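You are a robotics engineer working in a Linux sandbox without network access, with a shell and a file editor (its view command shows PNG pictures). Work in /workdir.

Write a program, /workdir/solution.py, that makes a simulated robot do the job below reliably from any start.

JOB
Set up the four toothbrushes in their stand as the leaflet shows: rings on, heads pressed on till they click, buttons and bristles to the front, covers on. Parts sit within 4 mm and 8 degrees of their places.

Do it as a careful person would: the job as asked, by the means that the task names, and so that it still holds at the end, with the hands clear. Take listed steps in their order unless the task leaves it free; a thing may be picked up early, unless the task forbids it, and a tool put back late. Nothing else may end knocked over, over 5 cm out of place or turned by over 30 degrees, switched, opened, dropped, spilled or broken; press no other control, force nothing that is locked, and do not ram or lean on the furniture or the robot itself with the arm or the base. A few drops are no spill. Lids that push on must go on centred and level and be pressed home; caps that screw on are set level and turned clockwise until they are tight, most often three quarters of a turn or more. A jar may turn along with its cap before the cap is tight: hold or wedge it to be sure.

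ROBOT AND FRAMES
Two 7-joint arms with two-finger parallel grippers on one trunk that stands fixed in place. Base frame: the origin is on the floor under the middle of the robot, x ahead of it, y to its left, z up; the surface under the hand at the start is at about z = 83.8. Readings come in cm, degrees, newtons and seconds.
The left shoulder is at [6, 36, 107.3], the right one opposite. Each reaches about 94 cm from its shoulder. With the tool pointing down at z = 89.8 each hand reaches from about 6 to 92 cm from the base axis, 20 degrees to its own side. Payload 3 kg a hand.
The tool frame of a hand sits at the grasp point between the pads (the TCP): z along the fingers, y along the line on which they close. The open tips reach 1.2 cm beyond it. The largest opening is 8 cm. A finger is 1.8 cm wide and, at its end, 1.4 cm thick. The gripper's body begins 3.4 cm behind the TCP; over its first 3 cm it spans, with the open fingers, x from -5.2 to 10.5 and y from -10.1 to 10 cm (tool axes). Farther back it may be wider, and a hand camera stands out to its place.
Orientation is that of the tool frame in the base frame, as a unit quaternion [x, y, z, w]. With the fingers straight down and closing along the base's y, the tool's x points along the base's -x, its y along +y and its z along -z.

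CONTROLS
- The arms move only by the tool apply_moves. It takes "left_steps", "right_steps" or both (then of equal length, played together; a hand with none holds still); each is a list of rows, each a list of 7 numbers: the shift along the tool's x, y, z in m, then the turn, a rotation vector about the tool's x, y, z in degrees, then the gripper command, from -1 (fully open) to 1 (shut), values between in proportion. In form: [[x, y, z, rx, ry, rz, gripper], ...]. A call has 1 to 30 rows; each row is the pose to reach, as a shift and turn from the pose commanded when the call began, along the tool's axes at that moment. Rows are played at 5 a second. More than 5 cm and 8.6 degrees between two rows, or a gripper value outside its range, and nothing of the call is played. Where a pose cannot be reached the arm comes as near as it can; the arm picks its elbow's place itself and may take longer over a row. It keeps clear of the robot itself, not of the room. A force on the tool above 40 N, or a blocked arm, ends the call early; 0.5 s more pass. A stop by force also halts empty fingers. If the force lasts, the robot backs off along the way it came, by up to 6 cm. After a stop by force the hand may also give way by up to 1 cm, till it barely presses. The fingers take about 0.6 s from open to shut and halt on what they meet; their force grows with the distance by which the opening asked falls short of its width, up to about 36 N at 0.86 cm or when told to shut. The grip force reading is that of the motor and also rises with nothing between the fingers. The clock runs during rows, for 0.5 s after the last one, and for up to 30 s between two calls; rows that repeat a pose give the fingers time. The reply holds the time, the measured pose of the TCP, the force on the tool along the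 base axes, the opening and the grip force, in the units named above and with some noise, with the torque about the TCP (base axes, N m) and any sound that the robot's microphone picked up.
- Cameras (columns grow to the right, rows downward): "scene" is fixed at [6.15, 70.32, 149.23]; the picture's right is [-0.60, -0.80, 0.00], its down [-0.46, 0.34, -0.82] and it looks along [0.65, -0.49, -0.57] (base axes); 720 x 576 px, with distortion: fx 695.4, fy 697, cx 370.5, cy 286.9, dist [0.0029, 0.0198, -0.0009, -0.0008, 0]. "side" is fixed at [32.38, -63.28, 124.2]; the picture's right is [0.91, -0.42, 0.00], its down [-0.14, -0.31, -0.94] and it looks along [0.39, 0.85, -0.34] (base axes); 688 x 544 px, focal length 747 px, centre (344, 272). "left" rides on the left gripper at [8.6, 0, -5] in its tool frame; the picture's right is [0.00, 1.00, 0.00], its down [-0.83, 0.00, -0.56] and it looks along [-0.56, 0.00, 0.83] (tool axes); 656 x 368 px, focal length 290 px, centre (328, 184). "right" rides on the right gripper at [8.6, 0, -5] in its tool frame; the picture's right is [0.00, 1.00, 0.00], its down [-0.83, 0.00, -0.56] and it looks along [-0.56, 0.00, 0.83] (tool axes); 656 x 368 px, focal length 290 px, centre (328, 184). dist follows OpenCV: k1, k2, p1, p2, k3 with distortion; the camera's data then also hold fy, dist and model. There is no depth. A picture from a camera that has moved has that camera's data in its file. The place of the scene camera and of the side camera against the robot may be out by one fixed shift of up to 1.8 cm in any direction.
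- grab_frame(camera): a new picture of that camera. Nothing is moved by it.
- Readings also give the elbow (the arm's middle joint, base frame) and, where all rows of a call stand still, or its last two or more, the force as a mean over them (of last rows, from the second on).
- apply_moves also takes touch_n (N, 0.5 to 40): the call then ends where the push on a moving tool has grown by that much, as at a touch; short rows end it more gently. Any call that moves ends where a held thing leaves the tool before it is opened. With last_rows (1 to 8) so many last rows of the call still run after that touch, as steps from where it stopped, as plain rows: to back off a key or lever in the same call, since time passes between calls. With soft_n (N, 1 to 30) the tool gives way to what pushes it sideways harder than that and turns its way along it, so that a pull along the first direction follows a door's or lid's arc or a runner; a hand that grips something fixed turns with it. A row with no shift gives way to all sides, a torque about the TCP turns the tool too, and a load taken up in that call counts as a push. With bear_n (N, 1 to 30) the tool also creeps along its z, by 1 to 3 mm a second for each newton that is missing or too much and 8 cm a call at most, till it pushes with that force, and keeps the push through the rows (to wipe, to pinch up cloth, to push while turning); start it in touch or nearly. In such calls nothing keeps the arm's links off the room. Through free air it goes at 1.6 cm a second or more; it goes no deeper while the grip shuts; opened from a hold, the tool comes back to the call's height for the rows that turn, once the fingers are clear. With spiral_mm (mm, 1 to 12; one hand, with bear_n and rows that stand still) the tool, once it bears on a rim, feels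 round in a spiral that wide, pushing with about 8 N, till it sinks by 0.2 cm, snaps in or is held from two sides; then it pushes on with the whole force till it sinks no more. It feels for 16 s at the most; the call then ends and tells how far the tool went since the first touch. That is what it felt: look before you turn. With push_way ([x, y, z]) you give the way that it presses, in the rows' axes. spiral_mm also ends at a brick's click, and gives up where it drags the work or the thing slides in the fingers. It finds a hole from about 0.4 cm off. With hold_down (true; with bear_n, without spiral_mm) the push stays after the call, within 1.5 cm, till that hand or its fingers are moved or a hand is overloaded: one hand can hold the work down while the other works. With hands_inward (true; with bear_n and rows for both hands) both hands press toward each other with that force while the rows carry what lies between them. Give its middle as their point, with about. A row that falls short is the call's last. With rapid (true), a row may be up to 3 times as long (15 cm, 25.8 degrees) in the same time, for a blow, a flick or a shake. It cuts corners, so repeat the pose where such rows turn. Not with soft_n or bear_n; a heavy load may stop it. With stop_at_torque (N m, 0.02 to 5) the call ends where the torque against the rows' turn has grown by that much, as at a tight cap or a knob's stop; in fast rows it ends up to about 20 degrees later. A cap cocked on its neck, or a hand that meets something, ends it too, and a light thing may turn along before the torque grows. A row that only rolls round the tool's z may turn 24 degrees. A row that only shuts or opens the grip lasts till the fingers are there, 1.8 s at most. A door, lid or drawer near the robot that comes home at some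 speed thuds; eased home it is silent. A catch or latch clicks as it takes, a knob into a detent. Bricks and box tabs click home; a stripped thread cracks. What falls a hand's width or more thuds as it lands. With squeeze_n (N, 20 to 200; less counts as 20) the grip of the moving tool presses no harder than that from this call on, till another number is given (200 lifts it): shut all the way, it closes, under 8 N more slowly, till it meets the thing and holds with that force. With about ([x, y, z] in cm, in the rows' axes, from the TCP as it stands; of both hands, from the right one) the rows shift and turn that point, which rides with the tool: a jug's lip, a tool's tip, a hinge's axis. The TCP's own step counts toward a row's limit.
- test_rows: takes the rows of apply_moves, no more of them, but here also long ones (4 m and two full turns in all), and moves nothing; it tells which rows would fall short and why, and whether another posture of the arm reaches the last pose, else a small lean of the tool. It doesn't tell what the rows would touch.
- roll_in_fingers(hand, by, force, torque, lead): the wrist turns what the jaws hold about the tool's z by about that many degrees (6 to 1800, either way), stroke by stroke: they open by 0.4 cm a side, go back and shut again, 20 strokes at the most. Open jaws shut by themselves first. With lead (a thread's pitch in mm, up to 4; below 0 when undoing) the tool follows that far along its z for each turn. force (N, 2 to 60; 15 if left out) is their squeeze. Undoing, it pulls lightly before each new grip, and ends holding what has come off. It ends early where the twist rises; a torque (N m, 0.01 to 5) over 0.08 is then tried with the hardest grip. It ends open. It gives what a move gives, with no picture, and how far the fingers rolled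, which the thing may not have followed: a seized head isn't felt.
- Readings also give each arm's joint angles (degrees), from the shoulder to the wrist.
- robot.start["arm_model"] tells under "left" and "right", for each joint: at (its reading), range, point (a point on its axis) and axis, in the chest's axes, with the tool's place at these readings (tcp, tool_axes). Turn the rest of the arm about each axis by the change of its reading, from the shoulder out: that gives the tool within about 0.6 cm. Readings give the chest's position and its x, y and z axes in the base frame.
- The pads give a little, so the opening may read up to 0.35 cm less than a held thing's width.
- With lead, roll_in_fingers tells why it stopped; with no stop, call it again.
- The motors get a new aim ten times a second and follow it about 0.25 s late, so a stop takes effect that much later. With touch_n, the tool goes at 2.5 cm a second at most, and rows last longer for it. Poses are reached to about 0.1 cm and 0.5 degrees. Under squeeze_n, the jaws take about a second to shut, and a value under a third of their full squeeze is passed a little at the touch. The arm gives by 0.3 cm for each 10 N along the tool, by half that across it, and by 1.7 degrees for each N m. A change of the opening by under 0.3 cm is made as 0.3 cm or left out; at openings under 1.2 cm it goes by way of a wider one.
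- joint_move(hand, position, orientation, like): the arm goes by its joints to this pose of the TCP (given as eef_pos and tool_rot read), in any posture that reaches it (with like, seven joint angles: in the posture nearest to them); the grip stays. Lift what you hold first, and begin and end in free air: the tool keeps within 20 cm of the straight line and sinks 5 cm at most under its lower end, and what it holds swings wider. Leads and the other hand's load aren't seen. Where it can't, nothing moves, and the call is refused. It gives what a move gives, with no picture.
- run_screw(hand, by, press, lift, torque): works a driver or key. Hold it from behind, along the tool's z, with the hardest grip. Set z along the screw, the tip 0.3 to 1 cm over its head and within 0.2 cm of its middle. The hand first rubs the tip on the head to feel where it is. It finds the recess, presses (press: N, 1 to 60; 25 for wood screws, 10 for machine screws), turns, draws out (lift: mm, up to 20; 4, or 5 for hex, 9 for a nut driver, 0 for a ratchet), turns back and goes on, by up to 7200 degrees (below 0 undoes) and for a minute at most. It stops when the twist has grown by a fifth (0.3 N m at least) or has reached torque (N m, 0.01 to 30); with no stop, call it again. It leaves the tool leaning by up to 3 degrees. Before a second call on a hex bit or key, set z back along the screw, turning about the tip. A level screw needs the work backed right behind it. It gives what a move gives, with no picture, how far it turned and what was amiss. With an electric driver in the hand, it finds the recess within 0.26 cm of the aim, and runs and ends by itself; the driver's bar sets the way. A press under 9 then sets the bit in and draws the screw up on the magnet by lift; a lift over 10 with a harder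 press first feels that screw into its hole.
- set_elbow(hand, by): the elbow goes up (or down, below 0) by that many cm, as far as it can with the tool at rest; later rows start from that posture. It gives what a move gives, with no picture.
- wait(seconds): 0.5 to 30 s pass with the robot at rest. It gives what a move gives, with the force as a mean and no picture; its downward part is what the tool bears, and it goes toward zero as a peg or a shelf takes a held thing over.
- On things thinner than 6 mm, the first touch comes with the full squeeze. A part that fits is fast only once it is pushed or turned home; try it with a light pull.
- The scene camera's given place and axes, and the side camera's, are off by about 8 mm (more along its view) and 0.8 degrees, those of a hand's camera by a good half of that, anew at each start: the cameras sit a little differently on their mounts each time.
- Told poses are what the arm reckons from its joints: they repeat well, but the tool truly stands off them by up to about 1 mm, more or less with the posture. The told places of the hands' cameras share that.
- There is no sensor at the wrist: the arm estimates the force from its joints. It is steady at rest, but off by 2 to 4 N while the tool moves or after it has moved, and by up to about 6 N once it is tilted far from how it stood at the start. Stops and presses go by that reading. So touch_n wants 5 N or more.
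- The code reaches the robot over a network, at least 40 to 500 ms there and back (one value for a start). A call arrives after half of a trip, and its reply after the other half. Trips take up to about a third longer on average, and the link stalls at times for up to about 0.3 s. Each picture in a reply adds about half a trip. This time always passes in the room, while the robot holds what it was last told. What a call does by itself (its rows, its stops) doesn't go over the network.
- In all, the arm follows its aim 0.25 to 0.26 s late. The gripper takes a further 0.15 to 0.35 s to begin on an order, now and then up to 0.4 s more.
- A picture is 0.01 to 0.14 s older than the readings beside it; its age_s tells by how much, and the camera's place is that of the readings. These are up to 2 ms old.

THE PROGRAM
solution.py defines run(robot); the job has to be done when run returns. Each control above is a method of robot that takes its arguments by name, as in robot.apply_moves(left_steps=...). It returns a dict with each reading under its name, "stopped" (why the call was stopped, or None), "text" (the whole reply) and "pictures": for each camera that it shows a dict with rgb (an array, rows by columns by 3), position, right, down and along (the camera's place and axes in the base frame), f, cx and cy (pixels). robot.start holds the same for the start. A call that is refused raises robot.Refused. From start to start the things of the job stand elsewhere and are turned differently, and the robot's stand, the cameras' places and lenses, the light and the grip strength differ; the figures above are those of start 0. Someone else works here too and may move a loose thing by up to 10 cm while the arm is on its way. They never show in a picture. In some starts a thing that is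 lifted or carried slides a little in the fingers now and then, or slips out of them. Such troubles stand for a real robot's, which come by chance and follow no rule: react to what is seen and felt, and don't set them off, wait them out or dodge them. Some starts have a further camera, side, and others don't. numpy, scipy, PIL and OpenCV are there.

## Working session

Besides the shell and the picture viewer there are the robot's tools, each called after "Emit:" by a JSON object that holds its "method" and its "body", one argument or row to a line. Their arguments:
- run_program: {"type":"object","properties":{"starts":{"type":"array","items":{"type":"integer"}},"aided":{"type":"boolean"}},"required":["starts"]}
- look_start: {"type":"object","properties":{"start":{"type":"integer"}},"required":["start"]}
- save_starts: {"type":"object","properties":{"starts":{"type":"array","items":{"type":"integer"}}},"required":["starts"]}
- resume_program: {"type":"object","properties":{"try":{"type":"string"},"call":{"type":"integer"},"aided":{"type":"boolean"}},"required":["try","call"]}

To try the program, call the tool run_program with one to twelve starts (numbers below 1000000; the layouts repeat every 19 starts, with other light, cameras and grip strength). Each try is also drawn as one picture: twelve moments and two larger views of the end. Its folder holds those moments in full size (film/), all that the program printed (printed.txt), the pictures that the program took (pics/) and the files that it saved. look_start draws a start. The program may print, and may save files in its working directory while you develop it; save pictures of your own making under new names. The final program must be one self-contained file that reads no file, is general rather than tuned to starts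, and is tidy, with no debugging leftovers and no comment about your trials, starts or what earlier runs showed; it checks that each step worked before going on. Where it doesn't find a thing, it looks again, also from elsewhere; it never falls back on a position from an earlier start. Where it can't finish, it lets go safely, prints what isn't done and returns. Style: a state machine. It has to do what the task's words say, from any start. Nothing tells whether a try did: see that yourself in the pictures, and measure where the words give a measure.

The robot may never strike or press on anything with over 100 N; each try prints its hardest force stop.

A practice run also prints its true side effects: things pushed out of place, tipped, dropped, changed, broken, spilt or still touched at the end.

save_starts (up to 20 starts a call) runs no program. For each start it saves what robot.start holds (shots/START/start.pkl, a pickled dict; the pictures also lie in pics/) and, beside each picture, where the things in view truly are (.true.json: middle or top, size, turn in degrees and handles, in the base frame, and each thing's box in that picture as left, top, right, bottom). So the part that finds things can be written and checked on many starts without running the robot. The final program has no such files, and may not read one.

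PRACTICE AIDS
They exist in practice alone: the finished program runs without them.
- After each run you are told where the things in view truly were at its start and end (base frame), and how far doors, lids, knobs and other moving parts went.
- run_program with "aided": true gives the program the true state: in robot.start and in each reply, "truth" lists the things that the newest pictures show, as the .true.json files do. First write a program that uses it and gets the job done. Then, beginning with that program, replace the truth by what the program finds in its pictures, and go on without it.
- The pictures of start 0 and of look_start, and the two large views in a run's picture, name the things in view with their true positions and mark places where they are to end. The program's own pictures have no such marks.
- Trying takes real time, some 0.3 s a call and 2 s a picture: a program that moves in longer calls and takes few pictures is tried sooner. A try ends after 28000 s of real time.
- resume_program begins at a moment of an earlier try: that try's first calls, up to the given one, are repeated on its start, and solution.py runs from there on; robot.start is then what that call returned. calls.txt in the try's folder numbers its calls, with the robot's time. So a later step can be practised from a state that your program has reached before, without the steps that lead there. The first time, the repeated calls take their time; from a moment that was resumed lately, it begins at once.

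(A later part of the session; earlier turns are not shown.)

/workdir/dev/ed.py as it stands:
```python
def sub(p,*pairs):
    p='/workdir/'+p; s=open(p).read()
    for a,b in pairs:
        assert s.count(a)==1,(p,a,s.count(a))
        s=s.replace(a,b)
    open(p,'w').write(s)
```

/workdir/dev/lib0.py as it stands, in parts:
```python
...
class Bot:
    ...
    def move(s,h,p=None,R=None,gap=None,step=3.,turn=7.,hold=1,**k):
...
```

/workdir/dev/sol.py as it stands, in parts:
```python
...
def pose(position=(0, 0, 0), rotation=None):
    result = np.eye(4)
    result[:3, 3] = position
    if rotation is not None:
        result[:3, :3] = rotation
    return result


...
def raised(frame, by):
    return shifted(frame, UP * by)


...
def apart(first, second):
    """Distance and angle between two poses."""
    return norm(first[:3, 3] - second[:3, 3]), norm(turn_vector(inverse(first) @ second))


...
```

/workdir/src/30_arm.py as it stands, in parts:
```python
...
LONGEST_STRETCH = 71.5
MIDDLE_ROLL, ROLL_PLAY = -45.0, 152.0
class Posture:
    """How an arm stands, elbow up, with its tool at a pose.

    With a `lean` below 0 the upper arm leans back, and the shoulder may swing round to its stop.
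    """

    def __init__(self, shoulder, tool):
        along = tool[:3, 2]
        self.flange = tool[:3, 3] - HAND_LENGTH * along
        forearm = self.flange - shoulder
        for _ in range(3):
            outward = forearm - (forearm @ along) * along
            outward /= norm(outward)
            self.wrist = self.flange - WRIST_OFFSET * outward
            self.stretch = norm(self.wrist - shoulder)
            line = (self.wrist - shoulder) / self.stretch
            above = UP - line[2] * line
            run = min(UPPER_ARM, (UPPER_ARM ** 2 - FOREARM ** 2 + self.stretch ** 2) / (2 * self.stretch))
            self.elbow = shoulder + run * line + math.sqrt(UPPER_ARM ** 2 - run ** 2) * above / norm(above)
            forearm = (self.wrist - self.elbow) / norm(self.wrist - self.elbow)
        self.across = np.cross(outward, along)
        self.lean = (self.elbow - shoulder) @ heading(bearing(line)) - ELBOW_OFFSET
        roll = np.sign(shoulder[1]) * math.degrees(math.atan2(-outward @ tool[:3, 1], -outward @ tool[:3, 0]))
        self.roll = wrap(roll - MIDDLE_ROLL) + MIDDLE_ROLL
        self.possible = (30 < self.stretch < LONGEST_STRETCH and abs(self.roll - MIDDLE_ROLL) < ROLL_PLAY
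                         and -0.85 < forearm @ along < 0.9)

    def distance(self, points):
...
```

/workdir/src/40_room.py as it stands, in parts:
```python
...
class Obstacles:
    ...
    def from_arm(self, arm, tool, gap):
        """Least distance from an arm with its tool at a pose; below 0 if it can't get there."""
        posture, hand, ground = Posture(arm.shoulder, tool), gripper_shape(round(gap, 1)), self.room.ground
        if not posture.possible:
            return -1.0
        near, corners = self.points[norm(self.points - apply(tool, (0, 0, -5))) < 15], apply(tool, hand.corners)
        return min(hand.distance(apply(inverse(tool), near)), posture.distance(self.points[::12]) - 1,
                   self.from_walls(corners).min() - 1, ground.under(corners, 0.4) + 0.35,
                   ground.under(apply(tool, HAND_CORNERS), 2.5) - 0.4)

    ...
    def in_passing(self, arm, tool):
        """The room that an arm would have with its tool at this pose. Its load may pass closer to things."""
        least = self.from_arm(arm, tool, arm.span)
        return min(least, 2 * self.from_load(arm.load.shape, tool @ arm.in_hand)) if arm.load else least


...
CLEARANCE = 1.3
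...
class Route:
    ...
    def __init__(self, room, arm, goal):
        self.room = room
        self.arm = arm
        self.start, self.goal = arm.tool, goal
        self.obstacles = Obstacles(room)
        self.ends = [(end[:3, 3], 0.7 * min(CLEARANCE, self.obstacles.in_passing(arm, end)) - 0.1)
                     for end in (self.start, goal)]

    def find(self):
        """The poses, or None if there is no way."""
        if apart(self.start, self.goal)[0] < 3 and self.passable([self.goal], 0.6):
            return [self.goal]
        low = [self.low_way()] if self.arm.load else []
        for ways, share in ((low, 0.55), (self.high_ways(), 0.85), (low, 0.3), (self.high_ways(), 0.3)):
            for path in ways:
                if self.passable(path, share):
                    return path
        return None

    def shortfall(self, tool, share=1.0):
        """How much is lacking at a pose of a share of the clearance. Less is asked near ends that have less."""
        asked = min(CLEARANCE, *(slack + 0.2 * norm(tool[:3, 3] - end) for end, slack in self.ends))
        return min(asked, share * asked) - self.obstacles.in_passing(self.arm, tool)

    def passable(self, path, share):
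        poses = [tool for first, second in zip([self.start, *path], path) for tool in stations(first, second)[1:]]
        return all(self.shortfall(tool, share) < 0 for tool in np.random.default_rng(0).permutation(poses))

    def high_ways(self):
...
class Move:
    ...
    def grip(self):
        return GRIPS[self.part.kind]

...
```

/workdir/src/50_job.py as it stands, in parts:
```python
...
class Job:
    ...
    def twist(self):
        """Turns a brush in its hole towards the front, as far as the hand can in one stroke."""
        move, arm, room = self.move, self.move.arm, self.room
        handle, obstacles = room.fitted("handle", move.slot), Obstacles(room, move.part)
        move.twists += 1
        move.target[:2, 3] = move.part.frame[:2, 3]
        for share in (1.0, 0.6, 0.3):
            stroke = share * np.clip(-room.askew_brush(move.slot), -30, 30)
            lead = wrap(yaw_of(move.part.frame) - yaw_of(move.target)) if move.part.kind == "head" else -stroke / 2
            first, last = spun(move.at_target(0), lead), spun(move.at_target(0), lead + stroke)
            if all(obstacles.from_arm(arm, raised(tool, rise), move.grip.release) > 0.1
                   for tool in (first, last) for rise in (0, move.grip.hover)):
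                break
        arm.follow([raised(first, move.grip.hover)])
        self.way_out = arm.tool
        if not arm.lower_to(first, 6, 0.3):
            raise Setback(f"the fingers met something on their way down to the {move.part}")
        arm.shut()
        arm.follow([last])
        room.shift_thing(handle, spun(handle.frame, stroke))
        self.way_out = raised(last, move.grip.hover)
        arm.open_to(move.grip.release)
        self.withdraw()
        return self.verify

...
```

```bash
cd /workdir && cat dev/ed.py dev/hook.py dev/build.py dev/drop1.py dev/rv.py dev/zv.py dev/t5.py; cat /tmp/g.py
```

```text
def sub(p,*pairs):
    p='/workdir/'+p; s=open(p).read()
    for a,b in pairs:
        assert s.count(a)==1,(p,a,s.count(a))
        s=s.replace(a,b)
    open(p,'w').write(s)
# ---- dev hook
import pickle as _pk, time as _time, copy as _copy
np.set_printoptions(precision=2, suppress=True, linewidth=200)
_LOG = []; _T = {"truth": [], "job": None, "state": ""}; _F = open("dev.txt", "w")
def _say(*a):
    print(*a, file=_F, flush=True)
def lean_of(frame): return math.degrees(math.acos(np.clip(frame[2, 2], -1.0, 1.0)))
def _tframe(t): return upright([t['centre'][0], t['centre'][1], t['foot_top_z'][0]], t['yaw'] - 90)
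def _true(kind, frame, colour=None):
    c = [t for t in _T["truth"] if kind in t['name'] and (kind not in ("handle", "ring") or colour in t['name'])]
    c = [t for t in c if norm(_tframe(t)[:3, 3] - frame[:3, 3]) < 4 or kind in ("handle", "ring", "stand")]
    return min(c, key=lambda t: norm(_tframe(t)[:3, 3] - frame[:3, 3])) if c else None
def _err(thing, frame, shape=None):
    t = _true(thing.kind, frame, thing.colour)
    if not t: return ""
    mid = apply(frame, [0, 0, thing.shape.middle[2]])
    return f"err {mid - t['centre']} {wrap(yaw_of(frame) - t['yaw'] + 90, {'cover': 90, 'ring': 1e-3}.get(thing.kind, 360)):.0f} lean {lean_of(frame):.1f}/{t['tilt']}"
def _snapshot(job):
    r = job.room
    return dict(things=[(t.kind, t.colour, None if t.frame is None else t.frame.copy(), t.slot) for t in r.things()], counter=r.ground.height,
                loads={a.side: (a.load.kind, a.load.colour, a.in_hand.copy()) for a in job.arms if a.load})
def _look(self):
    reply = self.robot.grab_frame(camera=self.side); _T["truth"] = reply.get("truth", [])
    pic = reply["pictures"][self.side]
    _LOG.append(dict(picture=pic, side=self.side, tool=self.tool, gap=self.gap, state=_T["state"], truth=_T["truth"], time=self.readings["time"], **_snapshot(_T["job"])))
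    return View(pic, self.camera, self.tool, self.gap, self.held_body())
Arm.look = _look
_play = Arm.play
def _play2(self, poses, **o):
    try:
        return _play(self, poses, **o)
    finally:
        r = self.readings; e = apart(self.tool, poses[-1])
        for k in [k for k in r if "out of reach" in k or "clear" in k]:
            _say("      REACH", k[:5], r.pop(k), r[self.side + "_joint angles"], r[self.side + "_elbow"])
        if o or r["stopped"] or r["heard"] or e[0] > 0.5 and len(poses) != 29:
            _say(f"      play t={r['time']} {o} n={len(poses)} at {self.tool[:3,3]} left {self.tool[:3,3]-poses[-1][:3,3]} F {np.array(r[self.side + '_ft_force'])} gap {self.gap} heard '{r['heard']}' {(r['stopped'] or '').replace('stopped in ', '').replace('the force on the tool changed by as much as was asked', 'TOUCH').split(';')[0][:90]}")
Arm.play = _play2
def _wrap(name, show):
    f = globals()[name]
    def g(*a, **k):
        r = f(*a, **k); _say(f"    {name} #{len(_LOG)-1}", show(r, *a)); return r
    globals()[name] = g
_untwist = Arm.untwist
def _untwist2(self, goal):
    _say("    UNTWIST", self.side, self.tool[:3, 3], self.readings[self.side + "_joint angles"]); _untwist(self, goal); _say("      ->", self.tool[:3, 3], self.readings[self.side + "_joint angles"])
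Arm.untwist = _untwist2
_wrap("sight_loose", lambda r, room, part, view: f"{part} " + ("None" if r is None else f"d {r[:3,3]-part.frame[:3,3]} {wrap(yaw_of(r)-yaw_of(part.frame)):.0f} {_err(part, r)}"))
_wrap("sight_fitted", lambda r, room, th, *a: f"{th} s {r.support:.2f}/{r.count} own {r.support_of(th.colour):.2f} b {r.support_of('button'):.2f} d {r.frame[:3,3]-th.frame[:3,3]} {wrap(yaw_of(r.frame)-yaw_of(th.frame)):.0f} {_err(th, r.frame)}")
_wrap("sight_held", lambda r, room, arm, *a: f"{arm.load} s {r.support:.2f}/{r.count} d {r.frame[:3,3]-arm.held_body()[1][:3,3]} {turn_vector(r.frame@inverse(arm.held_body()[1]))} {_err(arm.load, r.frame)}")
_wrap("take_stock", lambda r, room, *a: f"missing {r} " + " ".join(f"{t.kind[:2]}{t.frame[:3,3].round(1)}{yaw_of(t.frame)%360:.0f}" for t in room.things() if t.slot is None))
_CP = {}
def _checkpoint(job):
    r = job.room
    _CP[_T["calls"]] = dict(time=job.arms[0].readings["time"], snap=_snapshot(job), ground=dict(vars(r.ground)), backdrop=r.backdrop, colours=r.colours,
        posts=[(s.corners[:, :2].max().round(3), s.corners[:, 2].max().round(3), f) for s, f in r.posts], cams={a.side: (a.camera.error, a.camera.gain) for a in job.arms},
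        readings={k: v for k, v in job.arms[0].readings.items() if k not in ("pictures", "truth")}, grips={a.side: a.grip for a in job.arms})
    _pk.dump(_CP, open("cp.pkl", "wb"))
def _restore(job):
    import glob
    name, call = open("/workdir/dev/resume.txt").read().split(); _T["calls"] = int(call)
    c = _pk.load(open(f"/workdir/runs/{name}/cp.pkl", "rb"))[int(call)]; r = job.room
    r.backdrop, r.colours = c["backdrop"], c["colours"]; vars(r.ground).update(c["ground"])
    r.posts = [(post_shape(float(a), float(b)), f) for a, b, f in c["posts"]]
    for k, col, f, s in c["snap"]["things"]:
        if k == "stand": r.stand = Thing(k, col, f)
        else: r.parts.append(Thing(k, col, f, s))
    for a in job.arms:
        a.camera.error, a.camera.gain = c["cams"][a.side]; a.calibrated = True; a.grip = c["grips"][a.side]
class _Robot:
    def __init__(self, robot):
        self._r = robot; self.Refused = robot.Refused; self.start = robot.start
        if robot.start.get("time", 1) > 0:
            name, call = open("/workdir/dev/resume.txt").read().split()
            self.start = _pk.load(open(f"/workdir/runs/{name}/cp.pkl", "rb"))[int(call)]["readings"]
    def __getattr__(self, name):
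        def f(**k):
            _T["calls"] += 1
            return getattr(self._r, name)(**k)
        return f
_T["calls"] = 0
_survey = Job.survey
def _survey2(self):
    if self.room.stand is None and self.robot.start["time"] > 0 and not _LOG:
        _restore(self); self.surveyed = True; self.inspected = False; return self.choose
    return _survey(self)
Job.survey = _survey2
def _state(name):
    f = getattr(Job, name)
    def g(self):
        _T["job"] = self; _T["state"] = name; m = self.move
        if name == "choose" and self.surveyed: _checkpoint(self)
        if name == "approach":
            side = bearing(m.grasp[:3, 1]) - 90
            _say(f"== call {_T['calls']} t={m.arm.readings['time']:.0f} cpu={_time.process_time():.0f} {m.part} at {m.part.frame[:3,3]} -> {m.slot} {m.target[:3,3] if m.relay else ''} {m.arm.side} side {wrap(m.way[2]-180):.0f} pitch {m.way[3]} cost {m.cost:.1f}")
        elif name not in ("choose", "grasp", "carry", "align", "let_go", "verify") and not name.startswith("fit_"): _say("  " + name)
        try:
            return f(self)
        except Exception as e:
            _say("  !!", name, repr(e)); raise
    setattr(Job, name, g)
for _n in [n for n in vars(Job) if n in ("survey", "choose", "approach", "grasp", "carry", "align", "put_down", "let_go", "verify", "inspect", "recover", "regain", "twist", "leave_load") or n.startswith("fit_")]: _state(_n)
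_run = run
def run(robot):
    try:
        _run(_Robot(robot))
    finally:
        j = _T["job"]
        _pk.dump(dict(log=_LOG, cams={a.side: (a.camera.error, a.camera.gain) for a in j.arms}, bare=j.room.ground.points, ground=dict(vars(j.room.ground)), backdrop=j.room.backdrop), open("log.pkl", "wb"))
        _say(f"end t={j.arms[0].readings['time']:.0f} cpu={_time.process_time():.0f} pics={len(_LOG)} setbacks={j.setbacks}")

MOST_SETBACKS = 8
import glob,sys
src=''.join(open(f).read() for f in sorted(glob.glob('/workdir/src/*.py')))
open('/workdir/dev/sol.py','w').write(src)
if len(sys.argv)>1:
    open('/workdir/solution.py','w').write(src+''.join('\n\n'+open(f).read() for f in sys.argv[1:] if f!='final'))
# dev: drop covers/heads/rings on purpose and photograph them
def _run(robot):
    job = Job(robot); _T["job"] = job; job.survey(); room = job.room
    rng = np.random.default_rng(int(abs(room.stand.frame[1, 3]) * 100)); spots = []
    for kind, n in (("cover", 4), ("head", 2)):
        for part in sorted(room.loose(kind), key=lambda p: -p.frame[1, 3])[:n]:
            try:
                P = Planner(room, job.arms, [])
                cands = [p for _, p in P.free_spots(part, room.stand.frame[:3, 3] + [-6, -10, 0], 40) if all(norm(p - s) > 7 for s in spots) and p[0] > room.ground.edge + 4]
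                for pt in cands:
                    m = P.direct(part, part.frame, upright(pt + UP * rng.uniform(7, 19), rng.uniform(150, 210)))
                    if m: break
                spots.append(pt); m.relay = True; job.move = m
                job.approach(); job.grasp(); job.carry(); a = m.arm; a.load = None; a.aim_opening(3.5)
                d = heading(rng.uniform(0, 360)) * 0.6; tw = rng.normal(size=3); tw *= 5 / norm(tw)
                a.play([pose(a.tool[:3, 3] + d * k, turn(tw * k) @ a.tool[:3, :3]) for k in range(1, 5)])
                a.follow([raised(a.tool, 2)])
            except Setback as e:
                _say("skip", e)
    job.move = None; views = []; _T["state"] = "survey"
    for vp in VIEWPOINTS:
        for arm in job.arms:
            views += job.look_from(arm, [tool_pose((x, y, room.ground.height + SAFE_HEIGHT), az, p) for x, y, az, p in vp[arm.side]])
    T = {}
    for l in _LOG[-len(views):]:
        for t in l["truth"]: T[t["name"] + str(np.round(t["centre"]))] = t
    _T["state"] = "close"; arm = job.arms[1]
    for t in T.values():
        _say("TRUE", t["name"], t["centre"], t["yaw"], t["tilt"])
    for t in T.values():
        if "cover" in t["name"] and t["centre"][2] > 80:
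            list(job.look_from(arm, [tool_pose(np.array(t["centre"]) + UP * h, az, p) for az, p, h in ((0, 10, 8), (60, 15, 8), (-70, 0, 8), (20, -30, 8))]))
import sys; sys.path.insert(0,'/workdir/dev')
from util import *
class FA: pass
def load(run):
    D=pickle.load(open(glob.glob(f'/workdir/runs/{run}*/log.pkl')[0],'rb')); cams={}
    for s,(e,g) in D['cams'].items(): cams[s]=Camera(); cams[s].error=e; cams[s].gain=g
    D['cam']=cams; return D
def plain(D,i):
    l=D['log'][i]; return View(l['picture'],D['cam'][l['side']],l['tool'],l['gap'])
def surveys(D):
    out=[]; last=None
    for i,l in enumerate(D['log']):
        if l['state']=='survey':
            if last!=i-1: out.append([])
            out[-1].append(i); last=i
    return out
def ground(D):
    if 'G' not in D:
        G=D['G']=Ground(); G.add_points(D['bare']); S=surveys(D)
        if 'ground' in D: vars(G).update(D['ground'])
        elif S: G.map_out([plain(D,i) for i in S[0]])
        else: G.off_tray=G.off_tray+50
    return D['G']
def state(D,i):
    l=D['log'][i]; R=Room(); R.ground=ground(D); R.backdrop=D['backdrop']
    for k,c,f,s in l['things']:
        t=Thing(k,c,f,s)
        if k=='stand': R.stand=t
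        else: R.parts.append(t)
    a=Arm.__new__(Arm); a.side=l['side']; a.sign=1 if a.side=='left' else -1; a.shoulder=np.array([6,36*a.sign,107.3]); a.camera=D['cam'][a.side]
    a.readings={a.side+'_eef_pos':l['tool'][:3,3],a.side+'_tool_rot':Rotation.from_matrix(l['tool'][:3,:3]).as_quat(),a.side+'_finger_gap':l['gap']}; a.load=None; a.grip=1-l['gap']/4
    if a.side in l['loads']:
        k,c,ih=l['loads'][a.side]; a.load=Thing(k,c,None); a.in_hand=ih
    v=View(l['picture'],a.camera,l['tool'],l['gap'],a.held_body())
    return R,a,v
def full(v,items,others=(),scale=2):
    im=cv2.resize(v.raw,None,fx=scale,fy=scale,interpolation=cv2.INTER_CUBIC)
    for shape,frame in items:
        pts,px,nr,inner,outer=outline(v,shape,frame,[o for o in others if o[1] is not frame])
        if len(px):
            o,w=edge_candidates(v,px,nr,inner,outer,2); ok=((np.abs(o)<1)&(w>.15)).any(1)
            for p,k in zip((px+.5)*scale-.5,ok): cv2.circle(im,tuple(np.round(p).astype(int)),1,(0,255,0) if k else (255,0,0),-1)
    return im
def save(im,name='/tmp/v.png'): cv2.imwrite(name,im[:,:,::-1])
if __name__=='__main__':
    D=load(sys.argv[1]); ims=[]
    for i in map(int,sys.argv[2:]):
        R,a,v=state(D,i); B=R.bodies()+([a.held_body()] if a.load else []); v.load=None
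        ims.append(full(v,B,B,2 if len(sys.argv)==3 else 1))
    while len(ims)>1 and len(ims)%2: ims.append(ims[0]*0)
    save(ims[0] if len(ims)==1 else np.vstack([np.hstack(ims[i:i+2]) for i in range(0,len(ims),2)]))
"""zoomed logged views round the part worked on: zv.py RUN i..."""
import sys; sys.path.insert(0,'/workdir/dev')
from rv import *
def target(R,a,v,l):
    if a.load: return a.held_body()
    th=min(R.parts,key=lambda p:norm(apply(p.frame,(0,0,GRIPS[p.kind].heights[0]+GRIPS[p.kind].hover))-v.tool[:3,3])); return th.body
def crop(v,body,B,half=55,size=340,edges=True):
    S=size/(2*half); c=v.project(apply(body[1],body[0].middle))[0].astype(int); c=np.clip(c,half,v.size-half)
    im=cv2.resize(v.raw[c[1]-half:c[1]+half,c[0]-half:c[0]+half],(size,size),interpolation=cv2.INTER_CUBIC)
    if edges:
        pts,px,nr,inner,outer=outline(v,*body,[o for o in B if o[1] is not body[1]])
        if len(px):
            o,w=edge_candidates(v,px,nr,inner,outer,2); ok=((np.abs(o)<1)&(w>.15)).any(1)
            for p,k in zip((px-c+half+.5)*S-.5,ok): cv2.circle(im,tuple(np.round(p).astype(int)),1,(0,255,0) if k else (255,0,0),-1)
    return im
if __name__=='__main__':
    D=load(sys.argv[1]); ims=[]
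    for i in map(int,sys.argv[2:]):
        R,a,v=state(D,i); v.load=None; b=target(R,a,v,D['log'][i])
        ims.append(np.vstack([crop(v,b,R.bodies(),edges=e) for e in (False,True)]))
    save(np.hstack(ims))
"""offline planner test on the logged first survey of runs (or on shots): t5.py run-globs"""
import sys; sys.path.insert(0,'/workdir/dev')
from reg import *
import os
class FA:
    span=property(lambda s:s.gap)
    def __init__(s,side):
        s.side=side; s.sign=1 if side=='left' else -1; s.shoulder=np.array([6,36*s.sign,107.3]); s.load=None; s.gap=8
        s.tool=tool_pose((61,52*s.sign,111),0,-12)
    def held_body(s): return (s.load.shape, s.tool@s.in_hand)
def dbg(R,a,goal):
    O=Obstacles(R)
    for t in (a.tool,goal):
        P=Posture(a.shoulder,t); print('   ',t[:3,3],bearing(t[:3,1])-90,'stretch',P.stretch,'roll',P.roll,P.possible,'clear',O.in_passing(a,t),P.distance(O.points))
def mkroom(D):
    i=next(i for i,l in enumerate(D['log']) if l['state']=='approach'); R,a,v=state(D,i); R.note_posts(); return R
def play(R,name,paths=None):
    A=[FA('left'),FA('right')]; out=[]; t0=time.process_time(); tr=0
    while R.open_steps():
        kind=R.open_steps()[0][0]; m=Planner(R,A,[]).next_move(kind,[sl for k,sl in R.open_steps() if k==kind])
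        if not m: out.append(kind+' NONE'); break
        a=m.arm; o=[x for x in A if x is not a][0]; o.tool=FA(o.side).tool; p=m.part; g=m.grip; a.gap=g.opening; fl=''
        hov=m.at_part(g.hover); t1=time.process_time()
        if not Route(R,a,hov).find(): fl+='!go'; dbg(R,a,hov)
        R.parts.remove(p); a.load=p; a.in_hand=inverse(m.at_part(0))@p.frame; a.gap=g.width; a.tool=m.at_part(g.lift)
        goal=m.before_target(); rt=Route(R,a,goal); r=rt.find(); tr+=time.process_time()-t1
        if not r: fl+='!carry'; dbg(R,a,goal)
        else:
            P=paced([a.tool,*r],1.1 if kind=='handle' else 1.8); C=[apply(x@a.in_hand,p.shape.corners) for x in P]
            Z=np.array([R.ground.under(c,0) for c in C]); fl+=f" n{len(Z)} z{Z.min():.1f}/{np.median(Z):.1f}/{Z.max():.1f}"+(' HIGH' if len(r)<5 else '')
            if paths is not None: paths.append((kind,np.array([c.mean(0) for c in C]),Z))
        d=m.target; a.tool=m.at_target(g.hover); a.load=None; p.frame=d; p.slot=None if m.relay else m.slot; R.parts.append(p)
        out.append(f"{kind[:2]}{'R%s'%d[:2,3].round() if m.relay else m.slot}{a.side[0]} {wrap(m.way[2]-180):.0f}/{m.way[3]:.0f} c{m.cost:.0f}{fl}")
        if len(out)>26: break
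    out=[o for o in out if o[:2] in os.environ.get('K','ha ri he co') or 'NONE' in o or '!' in o or 'R' in o[:3]]
    print(name,'edge %.0f'%R.ground.edge,'cpu',round(time.process_time()-t0),round(tr),' | '.join(out),flush=True)
if __name__=='__main__':
    for name,D in runs(sys.argv[1:]):
        play(mkroom(D),name)
import sys; sys.path.insert(0,'/workdir/dev')
from reg import *
from zv import crop
name,D=next(runs(['022_start8'])); G=ground(D); sh=shape_of('cover','blue')
S=[plain(D,i) for i in range(18,42)]; C=[plain(D,i) for i in range(42,len(D['log']))]
F=find_standing('cover','blue',4,S,G,[])
def six(frame):
    mid=pose(sh.middle); out=[]
    for r in [np.eye(3),turn((180,0,0))]+[turn(UP*a)@turn((0,90,0)) for a in range(0,360,90)]:
        f=frame@mid@pose(rotation=r)@inverse(mid); out.append(raised(f,-G.under(apply(f,sh.corners),0)))
    return out
ims=[]
for f in F:
    print(f[:3,3],yaw_of(f)); others=[(sh,o) for o in F if o is not f]
    for label,V in (('survey',views_of(f[:3,3],S,6)),('close',views_of(f[:3,3],C,4))):
        fits=[fit(sh,h,V,resting(sh,.3,8,.1,1)(h),others,reach=.35) for h in six(f)]
        print('  ',label,' | '.join('%.2f m%.2f/%d S%.0f'%(x.support,x.support_of('mouth'),(x.colours=='mouth').sum(),(x.borne_out-.6).sum()) for x in fits))
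    b=max(fits,key=lambda x:(x.borne_out-.6).sum()); print('   best axis',b.frame[:3,2])
    ims.append(np.hstack([crop(v,(sh,b.frame),[],half=int(2.3*v.focal/v.project(f[:3,3])[1]),size=250) for v in V]))
save(np.vstack(ims))
```

```bash
cd /workdir && cp -r src dev/src_ctx7a && cat > /tmp/e.py <<'EOF'
import sys; sys.path.insert(0,'/workdir/dev')
from ed import sub
sub('src/30_arm.py',
('''    With a `lean` below 0 the upper arm leans back, and the shoulder may swing round to its stop.
''','''    With a `lean` below 0 the upper arm leans back, and the shoulder may swing round to its stop.
    With an `excess` above 0 the arm is at or beyond one of its limits.
'''),
('''        self.possible = (30 < self.stretch < LONGEST_STRETCH and abs(self.roll - MIDDLE_ROLL) < ROLL_PLAY
                         and -0.85 < forearm @ along < 0.9)
''','''        self.excess = max(self.stretch - LONGEST_STRETCH, 30 - self.stretch,
                          (abs(self.roll - MIDDLE_ROLL) - ROLL_PLAY) / 10, 20 * (abs(forearm @ along - 0.025) - 0.875))
        self.possible = self.excess < 0
'''))
sub('src/40_room.py',
('''        """Least distance from an arm with its tool at a pose; below 0 if it can't get there."""
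''','''        """Least distance from an arm with its tool at a pose."""
'''),
('''        if not posture.possible:
            return -1.0
        near, corners''','''        near, corners'''),
('''        self.ends = [(end[:3, 3], 0.7 * min(CLEARANCE, self.obstacles.in_passing(arm, end)) - 0.1)
                     for end in (self.start, goal)]
''','''        self.excess = max(0.0, Posture(arm.shoulder, self.start).excess + 0.3)
        rooms = [(end[:3, 3], min(CLEARANCE, self.obstacles.in_passing(arm, end))) for end in (self.start, goal)]
        self.ends = [(place, min(0.7 * room, max(room, -0.6)) - 0.1) for place, room in rooms]
'''),
('''        if apart(self.start, self.goal)[0] < 3 and self.passable([self.goal], 0.6):
''','''        if Posture(self.arm.shoulder, self.goal).excess > 0.3:
            return None
        if apart(self.start, self.goal)[0] < 3 and self.passable([self.goal], 0.6):
'''),
('''        return all(self.shortfall(tool, share) < 0 for tool in np.random.default_rng(0).permutation(poses))
''','''        return all(Posture(self.arm.shoulder, tool).excess < self.excess and self.shortfall(tool, share) < 0
                   for tool in np.random.default_rng(0).permutation(poses))
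'''))
sub('src/40_room.py',
('''        self.excess = max(0.0, Posture(arm.shoulder, self.start).excess + 0.3)
''','''        self.excess = max(0.0, *(Posture(arm.shoulder, end).excess + 0.3 for end in (self.start, goal)))
'''))
sub('src/50_job.py',
('''            if all(obstacles.from_arm(arm, raised(tool, rise), move.grip.release) > 0.1
                   for tool in (first, last) for rise in (0, move.grip.hover)):
''','''            tools = [raised(tool, rise) for tool in (first, last) for rise in (0, move.grip.hover)]
            if all(Posture(arm.shoulder, tool).possible and obstacles.from_arm(arm, tool, move.grip.release) > 0.1
                   for tool in tools):
'''))
EOF
python3 /tmp/e.py && export OMP_NUM_THREADS=1 && python3 dev/build.py dev/hook.py && (K=xx timeout 500 python3 dev/t5.py '021*' 2>&1 | cut -c1-300 &  K=xx timeout 500 python3 dev/t5.py '020*' 2>&1 | cut -c1-300; wait)
```

```text
020_start13 edge 60 cpu 39 27 
020_start18 edge 65 cpu 33 22 heR[76.  7.]r -22/10 c9 n31 z0.5/2.3/5.0
020_start2 edge 65 cpu 54 25 heR[76.  9.]r -22/20 c7 n29 z0.6/1.9/5.1 | heR[78. -1.]r 22/10 c9 n8 z0.8/1.9/3.0 | heR[72.  4.]r 22/10 c6 n28 z0.5/1.4/3.2
020_start7 edge 56 cpu 14 7 ring NONE
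021_start14 edge 65 cpu 179 23 heR[74.  9.]r 22/10 c9 n31 z0.5/1.8/4.8 | heR[79.  1.]r -22/20 c6 n22 z0.5/0.6/2.9 | heR[78. -3.]r 22/30 c10 n9 z0.8/1.1/2.9 | heR[74.  8.]l -22/10 c9 n12 z0.8/1.7/2.9 HIGH | coR[74.  7.]r 0/20 c3 n29 z0.5/1.8/3.1
021_start16 edge 60 cpu 56 24 heR[68. 12.]r -22/10 c7 n47 z0.5/4.5/8.8
021_start2 edge 65 cpu 44 23 heR[75. 12.]r 68/30 c8 n18 z0.7/1.5/3.3 | heR[76.  7.]r 22/25 c7 n30 z0.2/0.9/2.9
021_start7 edge 56 cpu 38 26 
```

Emit:
{"method": "run_program", "body": {
  "starts": [14,16,15,17],
  "aided": true
}}

```text
start 14: the program ran to its end; ended at 889 s after 334 calls; force stops 0; side effects: none; picture: runs/023_start14/film.png
truly, at the start (base frame, cm): toothbrush stand middle [81.8, 17.9, 85.6], turned -90.0 degrees; teal toothbrush handle middle [80.5, 43.3, 92.0], turned -90.0 degrees; yellow marker ring middle [73.1, 51.1, 85.0], turned -20.0 degrees; blue brush cover middle [74.6, 0.1, 85.8], turned -90.0 degrees; black toothbrush handle middle [80.5, 56.5, 92.0], turned -90.0 degrees; red marker ring middle [71.5, 36.7, 85.0], turned -90.0 degrees; blue brush cover middle [74.7, -6.5, 85.8], turned -90.0 degrees; pink toothbrush handle middle [80.5, 36.7, 92.0], turned -90.0 degrees; green marker ring middle [72.9, 58.1, 85.0], turned 66.0 degrees; blue brush cover middle [74.7, -13.1, 85.8], turned -90.0 degrees; purple toothbrush handle middle [80.5, 49.9, 92.0], turned -90.0 degrees; orange marker ring middle [71.5, 43.3, 85.0], turned -90.0 degrees; blue brush cover middle [74.8, -19.7, 85.8], turned -90.0 degrees; white brush head middle [83.5, 0.2, 88.2], turned -90.0 degrees; white brush head middle [83.6, -6.5, 88.2], turned -50.0 degrees; white brush head middle [83.7, -13.0, 88.2],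 turned -120.0 degrees
truly, at the end (base frame, cm): toothbrush stand middle [81.8, 17.9, 85.6], turned -90.0 degrees; teal toothbrush handle middle [81.9, 25.5, 92.1], turned -90.0 degrees; yellow marker ring middle [81.8, 25.5, 97.1], turned -31.0 degrees; blue brush cover middle [81.6, 10.5, 103.8], turned -91.0 degrees; black toothbrush handle middle [81.9, 20.5, 92.1], turned -91.0 degrees; red marker ring middle [81.8, 20.5, 97.1], turned -101.0 degrees; blue brush cover middle [81.5, 25.5, 103.8], turned -90.0 degrees; pink toothbrush handle middle [81.9, 15.4, 92.1], turned -90.0 degrees; green marker ring middle [81.9, 15.5, 97.1], turned 33.0 degrees; blue brush cover middle [81.6, 20.5, 103.8], turned -91.0 degrees; purple toothbrush handle middle [81.9, 10.5, 92.1], turned -90.0 degrees; orange marker ring middle [81.8, 10.4, 97.1], turned -125.0 degrees; blue brush cover middle [81.5, 15.4, 103.8], turned 0.0 degrees; white brush head middle [81.8, 15.4, 101.1], turned -90.0 degrees; white brush head middle [81.8, 10.5, 101.1], turned -93.0 degrees; white brush head middle [81.8, 25.5, 101.1], turned -90.0 degrees
All four brushes are set up.

start 16: the program ran to its end; ended at 810 s after 297 calls; force stops 0; side effects: none; picture: runs/023_start16/film.png
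truly, at the start (base frame, cm): toothbrush stand middle [73.0, 6.6, 85.6], turned -116.0 degrees; teal toothbrush handle middle [76.3, 31.1, 92.0], turned -96.0 degrees; yellow marker ring middle [68.1, 38.7, 85.0], turned -96.0 degrees; blue brush cover middle [71.4, -10.2, 85.8], turned -89.0 degrees; black toothbrush handle middle [77.7, 44.2, 92.0], turned -96.0 degrees; red marker ring middle [66.6, 25.6, 85.0], turned -96.0 degrees; blue brush cover middle [71.5, -16.8, 85.8], turned -89.0 degrees; pink toothbrush handle middle [75.6, 24.6, 92.0], turned -96.0 degrees; green marker ring middle [68.8, 45.2, 85.0], turned -96.0 degrees; blue brush cover middle [71.6, -23.4, 85.8], turned -89.0 degrees; purple toothbrush handle middle [77.0, 37.7, 92.0], turned -96.0 degrees; orange marker ring middle [67.3, 32.1, 85.0], turned -96.0 degrees; blue brush cover middle [71.6, -30.0, 85.8], turned -89.0 degrees; white brush head middle [80.4, -10.1, 88.2], turned -89.0 degrees; white brush head middle [80.4, -16.8, 88.2], turned -49.0 degrees; white brush head middle [80.5, -23.3, 88.2], turned -119.0 degrees
truly, at the end (base frame, cm): toothbrush stand middle [73.0, 6.6, 85.6], turned -116.0 degrees; teal toothbrush handle middle [76.4, 13.3, 92.1], turned -117.0 degrees; yellow marker ring middle [76.4, 13.3, 97.1], turned -114.0 degrees; blue brush cover middle [73.8, 8.9, 103.8], turned -116.0 degrees; black toothbrush handle middle [74.1, 8.9, 92.1], turned -116.0 degrees; red marker ring middle [74.2, 8.9, 97.1], turned -117.0 degrees; blue brush cover middle [76.2, 13.5, 103.8], turned -117.0 degrees; pink toothbrush handle middle [72.0, 4.3, 92.1], turned -117.0 degrees; green marker ring middle [72.0, 4.4, 97.1], turned -134.0 degrees; blue brush cover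 middle [71.6, 4.3, 103.8], turned -27.0 degrees; purple toothbrush handle middle [69.7, -0.1, 92.1], turned -116.0 degrees; orange marker ring middle [69.7, 0.0, 97.1], turned -119.0 degrees; blue brush cover middle [69.3, 0.0, 103.8], turned -27.0 degrees; white brush head middle [74.0, 8.9, 101.1], turned -116.0 degrees; white brush head middle [76.3, 13.3, 101.1], turned -116.0 degrees; white brush head middle [69.6, -0.1, 101.1], turned -116.0 degrees
All four brushes are set up.

start 15: the program ran to its end; ended at 1140 s after 419 calls; force stops 0; side effects: none; picture: runs/023_start15/film.png
truly, at the start (base frame, cm): toothbrush stand middle [80.5, 5.0, 85.6], turned -91.0 degrees; teal toothbrush handle middle [82.1, 30.9, 92.0], turned -86.0 degrees; yellow marker ring middle [72.7, 36.8, 85.0], turned -86.0 degrees; blue brush cover middle [73.1, -12.9, 85.8], turned -81.0 degrees; black toothbrush handle middle [81.2, 44.0, 92.0], turned -86.0 degrees; red marker ring middle [73.7, 23.6, 85.0], turned -86.0 degrees; blue brush cover middle [74.1, -19.4, 85.8], turned -81.0 degrees; pink toothbrush handle middle [82.6, 24.3, 92.0], turned -86.0 degrees; green marker ring middle [74.1, 43.0, 85.0], turned -155.0 degrees; blue brush cover middle [75.1, -25.9, 85.8], turned -81.0 degrees; purple toothbrush handle middle [81.7, 37.5, 92.0], turned -86.0 degrees; orange marker ring middle [73.2, 30.2, 85.0], turned -86.0 degrees; blue brush cover middle [78.0, -34.1, 85.8], turned 52.0 degrees; white brush head middle [81.9, -11.5, 88.2], turned -81.0 degrees; white brush head middle [82.9, -18.1, 88.2], turned -41.0 degrees; white brush head middle [83.9, -24.5, 88.2], turned -111.0 degrees
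truly, at the end (base frame, cm): toothbrush stand middle [80.5, 5.0, 85.6], turned -91.0 degrees; teal toothbrush handle middle [80.8, 12.6, 92.1], turned -92.0 degrees; yellow marker ring middle [80.8, 12.6, 97.1], turned -124.0 degrees; blue brush cover middle [80.4, 12.7, 103.8], turned -92.0 degrees; black toothbrush handle middle [80.7, 7.6, 92.1], turned -91.0 degrees; red marker ring middle [80.7, 7.6, 97.1], turned -100.0 degrees; blue brush cover middle [80.3, 7.5, 103.8], turned 178.0 degrees; pink toothbrush handle middle [80.5, 2.6, 92.1], turned -91.0 degrees; green marker ring middle [80.5, 2.7, 97.1], turned -173.0 degrees; blue brush cover middle [80.1, -2.4, 103.8], turned 178.0 degrees; purple toothbrush handle middle [80.4, -2.5, 92.1], turned -92.0 degrees; orange marker ring middle [80.4, -2.4, 97.1], turned -147.0 degrees; blue brush cover middle [80.2, 2.6, 103.8], turned 90.0 degrees; white brush head middle [80.3, -2.4, 101.1], turned -92.0 degrees; white brush head middle [80.4, 2.6, 101.1], turned -90.0 degrees; white brush head middle [80.6, 7.6, 101.1], turned -90.0 degrees
Setback: the red ring didn't go over the collar.
Setback: the red ring didn't go over the collar.
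Setback: the red ring didn't go over the collar.
Setback: the right arm didn't get through: None.
All four brushes are set up.

start 17: the program ran to its end; ended at 794 s after 320 calls; force stops 0; side effects: none; picture: runs/023_start17/film.png
truly, at the start (base frame, cm): toothbrush stand middle [78.5, 11.9, 85.6], turned -76.0 degrees; teal toothbrush handle middle [82.4, 35.2, 92.0], turned -101.0 degrees; yellow marker ring middle [74.9, 43.4, 85.0], turned -101.0 degrees; blue brush cover middle [74.1, -6.8, 85.8], turned -86.0 degrees; black toothbrush handle middle [85.0, 48.2, 92.0], turned -101.0 degrees; red marker ring middle [70.6, 29.7, 85.0], turned -50.0 degrees; blue brush cover middle [74.6, -13.3, 85.8], turned -86.0 degrees; pink toothbrush handle middle [81.1, 28.7, 92.0], turned -101.0 degrees; green marker ring middle [76.1, 49.9, 85.0], turned -101.0 degrees; blue brush cover middle [75.1, -19.9, 85.8], turned -86.0 degrees; purple toothbrush handle middle [83.7, 41.7, 92.0], turned -101.0 degrees; orange marker ring middle [71.4, 35.6, 85.0], turned -143.0 degrees; blue brush cover middle [75.6, -26.5, 85.8], turned -86.0 degrees; white brush head middle [83.0, -6.1, 88.2], turned -86.0 degrees; white brush head middle [83.5, -12.7, 88.2], turned -46.0 degrees; white brush head middle [84.0, -19.2, 88.2], turned -116.0 degrees
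truly, at the end (base frame, cm): toothbrush stand middle [78.5, 11.9, 85.6], turned -76.0 degrees; teal toothbrush handle middle [76.7, 19.2, 92.1], turned -77.0 degrees; yellow marker ring middle [76.7, 19.2, 97.1], turned -125.0 degrees; blue brush cover middle [76.4, 19.1, 103.8], turned -76.0 degrees; black toothbrush handle middle [77.9, 14.3, 92.1], turned -76.0 degrees; red marker ring middle [77.9, 14.3, 97.1], turned -84.0 degrees; blue brush cover middle [77.6, 14.2, 103.8], turned -166.0 degrees; pink toothbrush handle middle [79.1, 9.5, 92.1], turned -76.0 degrees; green marker ring middle [79.1, 9.5, 97.1], turned -132.0 degrees; blue brush cover middle [78.9, 9.5, 103.8], turned -167.0 degrees; purple toothbrush handle middle [80.3, 4.5, 92.1], turned -75.0 degrees; orange marker ring middle [80.2, 4.5, 97.1], turned 163.0 degrees; blue brush cover middle [80.1, 4.5, 103.8], turned -166.0 degrees; white brush head middle [76.6, 19.1, 101.1], turned -76.0 degrees; white brush head middle [79.0, 9.5, 101.1], turned -78.0 degrees; white brush head middle [80.2, 4.5, 101.1], turned -76.0 degrees
All four brushes are set up.
```

```bash
cd /workdir; grep -n "!!" -B14 -A6 runs/023_start15/dev.txt | cut -c1-210 | head -120
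```

```text
38-== call 102 t=270 cpu=41 green ring at [74.13 42.9  84.62] -> 2  left side 0 pitch 20 cost 3.0
39-    sight_loose #27 green ring d [ 0.01 -0.02 -0.01] 0 err [ 0.03 -0.12 -0.03] 0 lean 0.1/0
40-      play t=285.0 {'touch_n': 6} n=13 at [74.12 42.9  86.11] left [-0.01  0.02 -0.03] F [-0.3 -0.2 -1.7] gap 3.78 heard '' 
41-    sight_held #28 green ring s 0.72/96 d [ 0.14 -0.12 -0.01] [-0.18  0.22 -0.  ] err [ 0.11 -0.11 -0.08] -0 lean 0.6/1
42-    sight_fitted #28 pink handle s 0.93/240 own 0.97 b 0.97 d [-0.13 -0.04 -0.04] 1 err [ 0.03 -0.09  0.01] 1 lean 0.1/0
43-      play t=307.6 {'touch_n': 6} n=11 at [80.4   2.51 98.19] left [-0.   -0.02  0.08] F [-0.5 -0.5  1. ] gap 2.37 heard '' 
44-    sight_fitted #29 green ring s 1.00/88 own 1.00 b 0.00 d [-0.07 -0.01 -0.03] -0 err [ 0.08 -0.1  -0.07] 0 lean 0.1/0
45-== call 117 t=310 cpu=44 red ring at [73.69 23.51 84.66] -> 1  left side 0 pitch 20 cost 2.5
46-    sight_loose #30 red ring d [-0.05  0.01 -0.01] 0 err [-0.06 -0.07  0.  ] -0 lean 0.1/0
47-      play t=321.4 {'touch_n': 6} n=14 at [73.58 23.43 86.15] left [-0.06 -0.1  -0.02] F [-1.4 -0.7 -0.3] gap 3.78 heard '' 
48-    sight_held #31 red ring s 0.64/92 d [ 0.23 -0.13 -0.07] [ 0.25 -0.38 -0.  ] err [ 0.27 -0.18 -0.12] -0 lean 0.2/1
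49-    sight_fitted #31 black handle s 0.85/241 own 0.78 b 0.94 d [-0.01 -0.03 -0.03] 2 err [-0.01 -0.15  0.02] 1 lean 0.2/0
50-      play t=337.7 {'touch_n': 6} n=11 at [80.38  7.43 98.99] left [ 0.05 -0.05  0.79] F [ 0.2 -1.4  0.7] gap 2.34 heard '' row 11 (left hand): TOUCH
51-      play t=339.2 {'touch_n': 9} n=3 at [80.45  7.42 98.93] left [ 0.12 -0.06  0.73] F [-1.1 -0.1 -1.6] gap 2.34 heard '' row 3 (left hand): TOUCH
52:  !! fit_ring Setback("the red ring didn't go over the collar")
53-  recover
54-  regain
55-    sight_held #32 red ring s 0.81/79 d [ 0.14 -0.06 -0.03] [-0.08 -0.4  -0.  ] err [ 0.42 -0.18 -0.21] 0 lean 0.9/1
56-    sight_held #33 red ring s 0.63/91 d [ 0.13 -0.04 -0.03] [ 0.01 -0.49  0.  ] err [ 0.58 -0.23 -0.24] -0 lean 0.6/1
57-    sight_fitted #33 black handle s 0.86/230 own 0.80 b 0.88 d [ 0.1  -0.03 -0.03] 0 err [ 0.04 -0.19  0.02] 1 lean 0.1/0
58-      play t=347.1 {'touch_n': 6} n=11 at [80.21  7.47 99.  ] left [ 0.06 -0.06  0.74] F [-1.1 -0.2  0. ] gap 2.34 heard '' row 11 (left hand): TOUCH
59-      play t=348.6 {'touch_n': 9} n=3 at [80.25  7.44 98.99] left [ 0.1  -0.09  0.73] F [ 0.6 -0.2  0. ] gap 2.34 heard '' row 3 (left hand): TOUCH
60:  !! fit_ring Setback("the red ring didn't go over the collar")
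61-  recover
62-  regain
63-    sight_held #34 red ring s 0.76/78 d [ 0.1  -0.09 -0.08] [-0.94 -0.38 -0.55] err [ 0.63 -0.28 -0.27] -0 lean 1.5/0
64-    sight_held #35 red ring s 0.71/89 d [0.07 0.04 0.03] [ 0.44 -0.29  0.01] err [ 0.65 -0.25 -0.29] -0 lean 0.5/2
65-    sight_fitted #35 black handle s 0.85/227 own 0.77 b 0.91 d [ 0.02  0.03 -0.02] -0 err [ 0.02 -0.16  0.03] 1 lean 0.2/0
66-      play t=355.3 {'touch_n': 6} n=11 at [ 79.94   7.63 101.08] left [-0.03  0.04  2.74] F [-0.7 -1.1  0.2] gap 2.34 heard '' row 5 (left hand): TOUCH
67-      play t=356.7 {'touch_n': 9} n=8 at [ 80.04   7.55 101.05] left [ 0.07 -0.04  2.71] F [-0.8  0.7  1.5] gap 2.34 heard '' row 3 (left hand): TOUCH
68:  !! fit_ring Setback("the red ring didn't go over the collar")
69-  recover
70-  regain
71-    sight_held #36 red ring s 0.73/89 d [0.   0.01 0.01] [ 0.17 -0.26  0.  ] err [ 0.68 -0.28 -0.29] -0 lean 0.8/1
72-    sight_held #37 red ring s 1.00/91 d [-0.1   0.06  0.11] [-0.19 -2.34  0.  ] err [ 0.63 -0.27 -0.16] -0 lean 2.5/1
73-  put_down
74-      play t=368.3 {'touch_n': 5} n=4 at [73.61  9.13 85.31] left [ 0.06 -0.04  0.39] F [-1.1  1.2 -1.5] gap 2.34 heard '' row 4 (left hand): TOUCH
--
105-      play t=578.5 {'touch_n': 30} n=20 at [ 81.02  12.71 102.16] left [-0.05  0.07  1.79] F [-1.6  0.  22.8] gap 0.67 heard 'snap' 
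106-      play t=582.7 {} n=4 at [ 81.12  12.64 106.19] left [ 0.05  0.   -1.68] F [-0.4  0.9  0.6] gap 2.94 heard '' 
107-    sight_fitted #59 head s 0.89/195 own 0.87 b 0.00 d [0.11 0.05 0.01] 1 
108-== call 232 t=584 cpu=94 head at [ 82.04 -11.55  84.61] -> 3  right side 68 pitch 30 cost 6.1
109-    sight_loose #60 head d [0.01 0.15 0.  ] 3 err [0.16 0.2  0.01] -0 lean 0.0/0
110-      play t=595.3 {'touch_n': 6} n=17 at [ 82.04 -11.4   89.3 ] left [-0.02 -0.    0.09] F [-0.4  0.4  1.3] gap 3.36 heard '' 
111-    sight_held #61 head s 0.80/124 d [-0.08 -0.27  0.14] [-0.1  -0.02  0.01] err [ 0.08 -0.13  0.14] 1 lean 0.4/0
112-    sight_fitted #61 purple handle s 0.88/140 own 0.93 b 0.61 d [0.18 0.21 0.03] -0 err [0.13 0.03 0.08] -0 lean 0.2/0
113-    sight_held #62 head s 0.82/131 d [ 0.02 -0.03  0.01] [ 0.25 -0.11  0.01] err [ 0.08 -0.18  0.1 ] 1 lean 0.4/0
114-    sight_fitted #62 purple handle s 0.78/143 own 0.69 b 0.71 d [ 0.03 -0.    0.01] -0 err [0.17 0.07 0.06] -0 lean 0.1/0
115-      play t=608.5 {'touch_n': 7} n=9 at [ 80.75  -2.1  104.28] left [0.11 0.01 2.23] F [-0.9  0.9  1.3] gap 0.67 heard '' row 5 (right hand): TOUCH
116-      play t=610.8 {'touch_n': 10} n=7 at [ 80.61  -2.19 102.79] left [-0.03 -0.08  0.74] F [-0.9  0.5  1.7] gap 0.67 heard '' row 7 (right hand): TOUCH
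117-      play t=615.0 {'touch_n': 30} n=17 at [ 80.66  -2.19 102.22] left [ 0.02 -0.08  1.97] F [-4.1 -0.3 28.4] gap 0.67 heard 'snap' 
118-      play t=619.0 {} n=4 at [ 80.63  -1.95 105.67] left [-0.01  0.16 -2.08] F [0.2 0.5 0.3] gap 2.98 heard '' 
119:  !! let_go Setback("the right arm didn't get through: None")
120-  recover
121-  survey
122-    take_stock #74 missing [] st[80.5  4.9 83.8]179 he[ 83.9 -24.7  84.6]155 he[ 83.  -18.2  84.6]231 co[ 75.1 -26.   84.6]98 co[ 77.9 -34.2  84.6]50 co[ 74.1 -19.5  84.6]9 co[ 73.1 -12.9  84.6]8
123-  inspect
124-    sight_fitted #75 stand s 0.76/232 own 0.70 b 0.00 d [-0.05 -0.04  0.04] 0 err [-0.02 -0.09  0.04] -0 lean 0.0/0
125-    sight_fitted #75 purple handle s 0.95/79 own 0.93 b 1.00 d [-0.1  -0.18 -0.02] 1 err [ 0.1  -0.09  0.03] 1 lean 0.1/0
```

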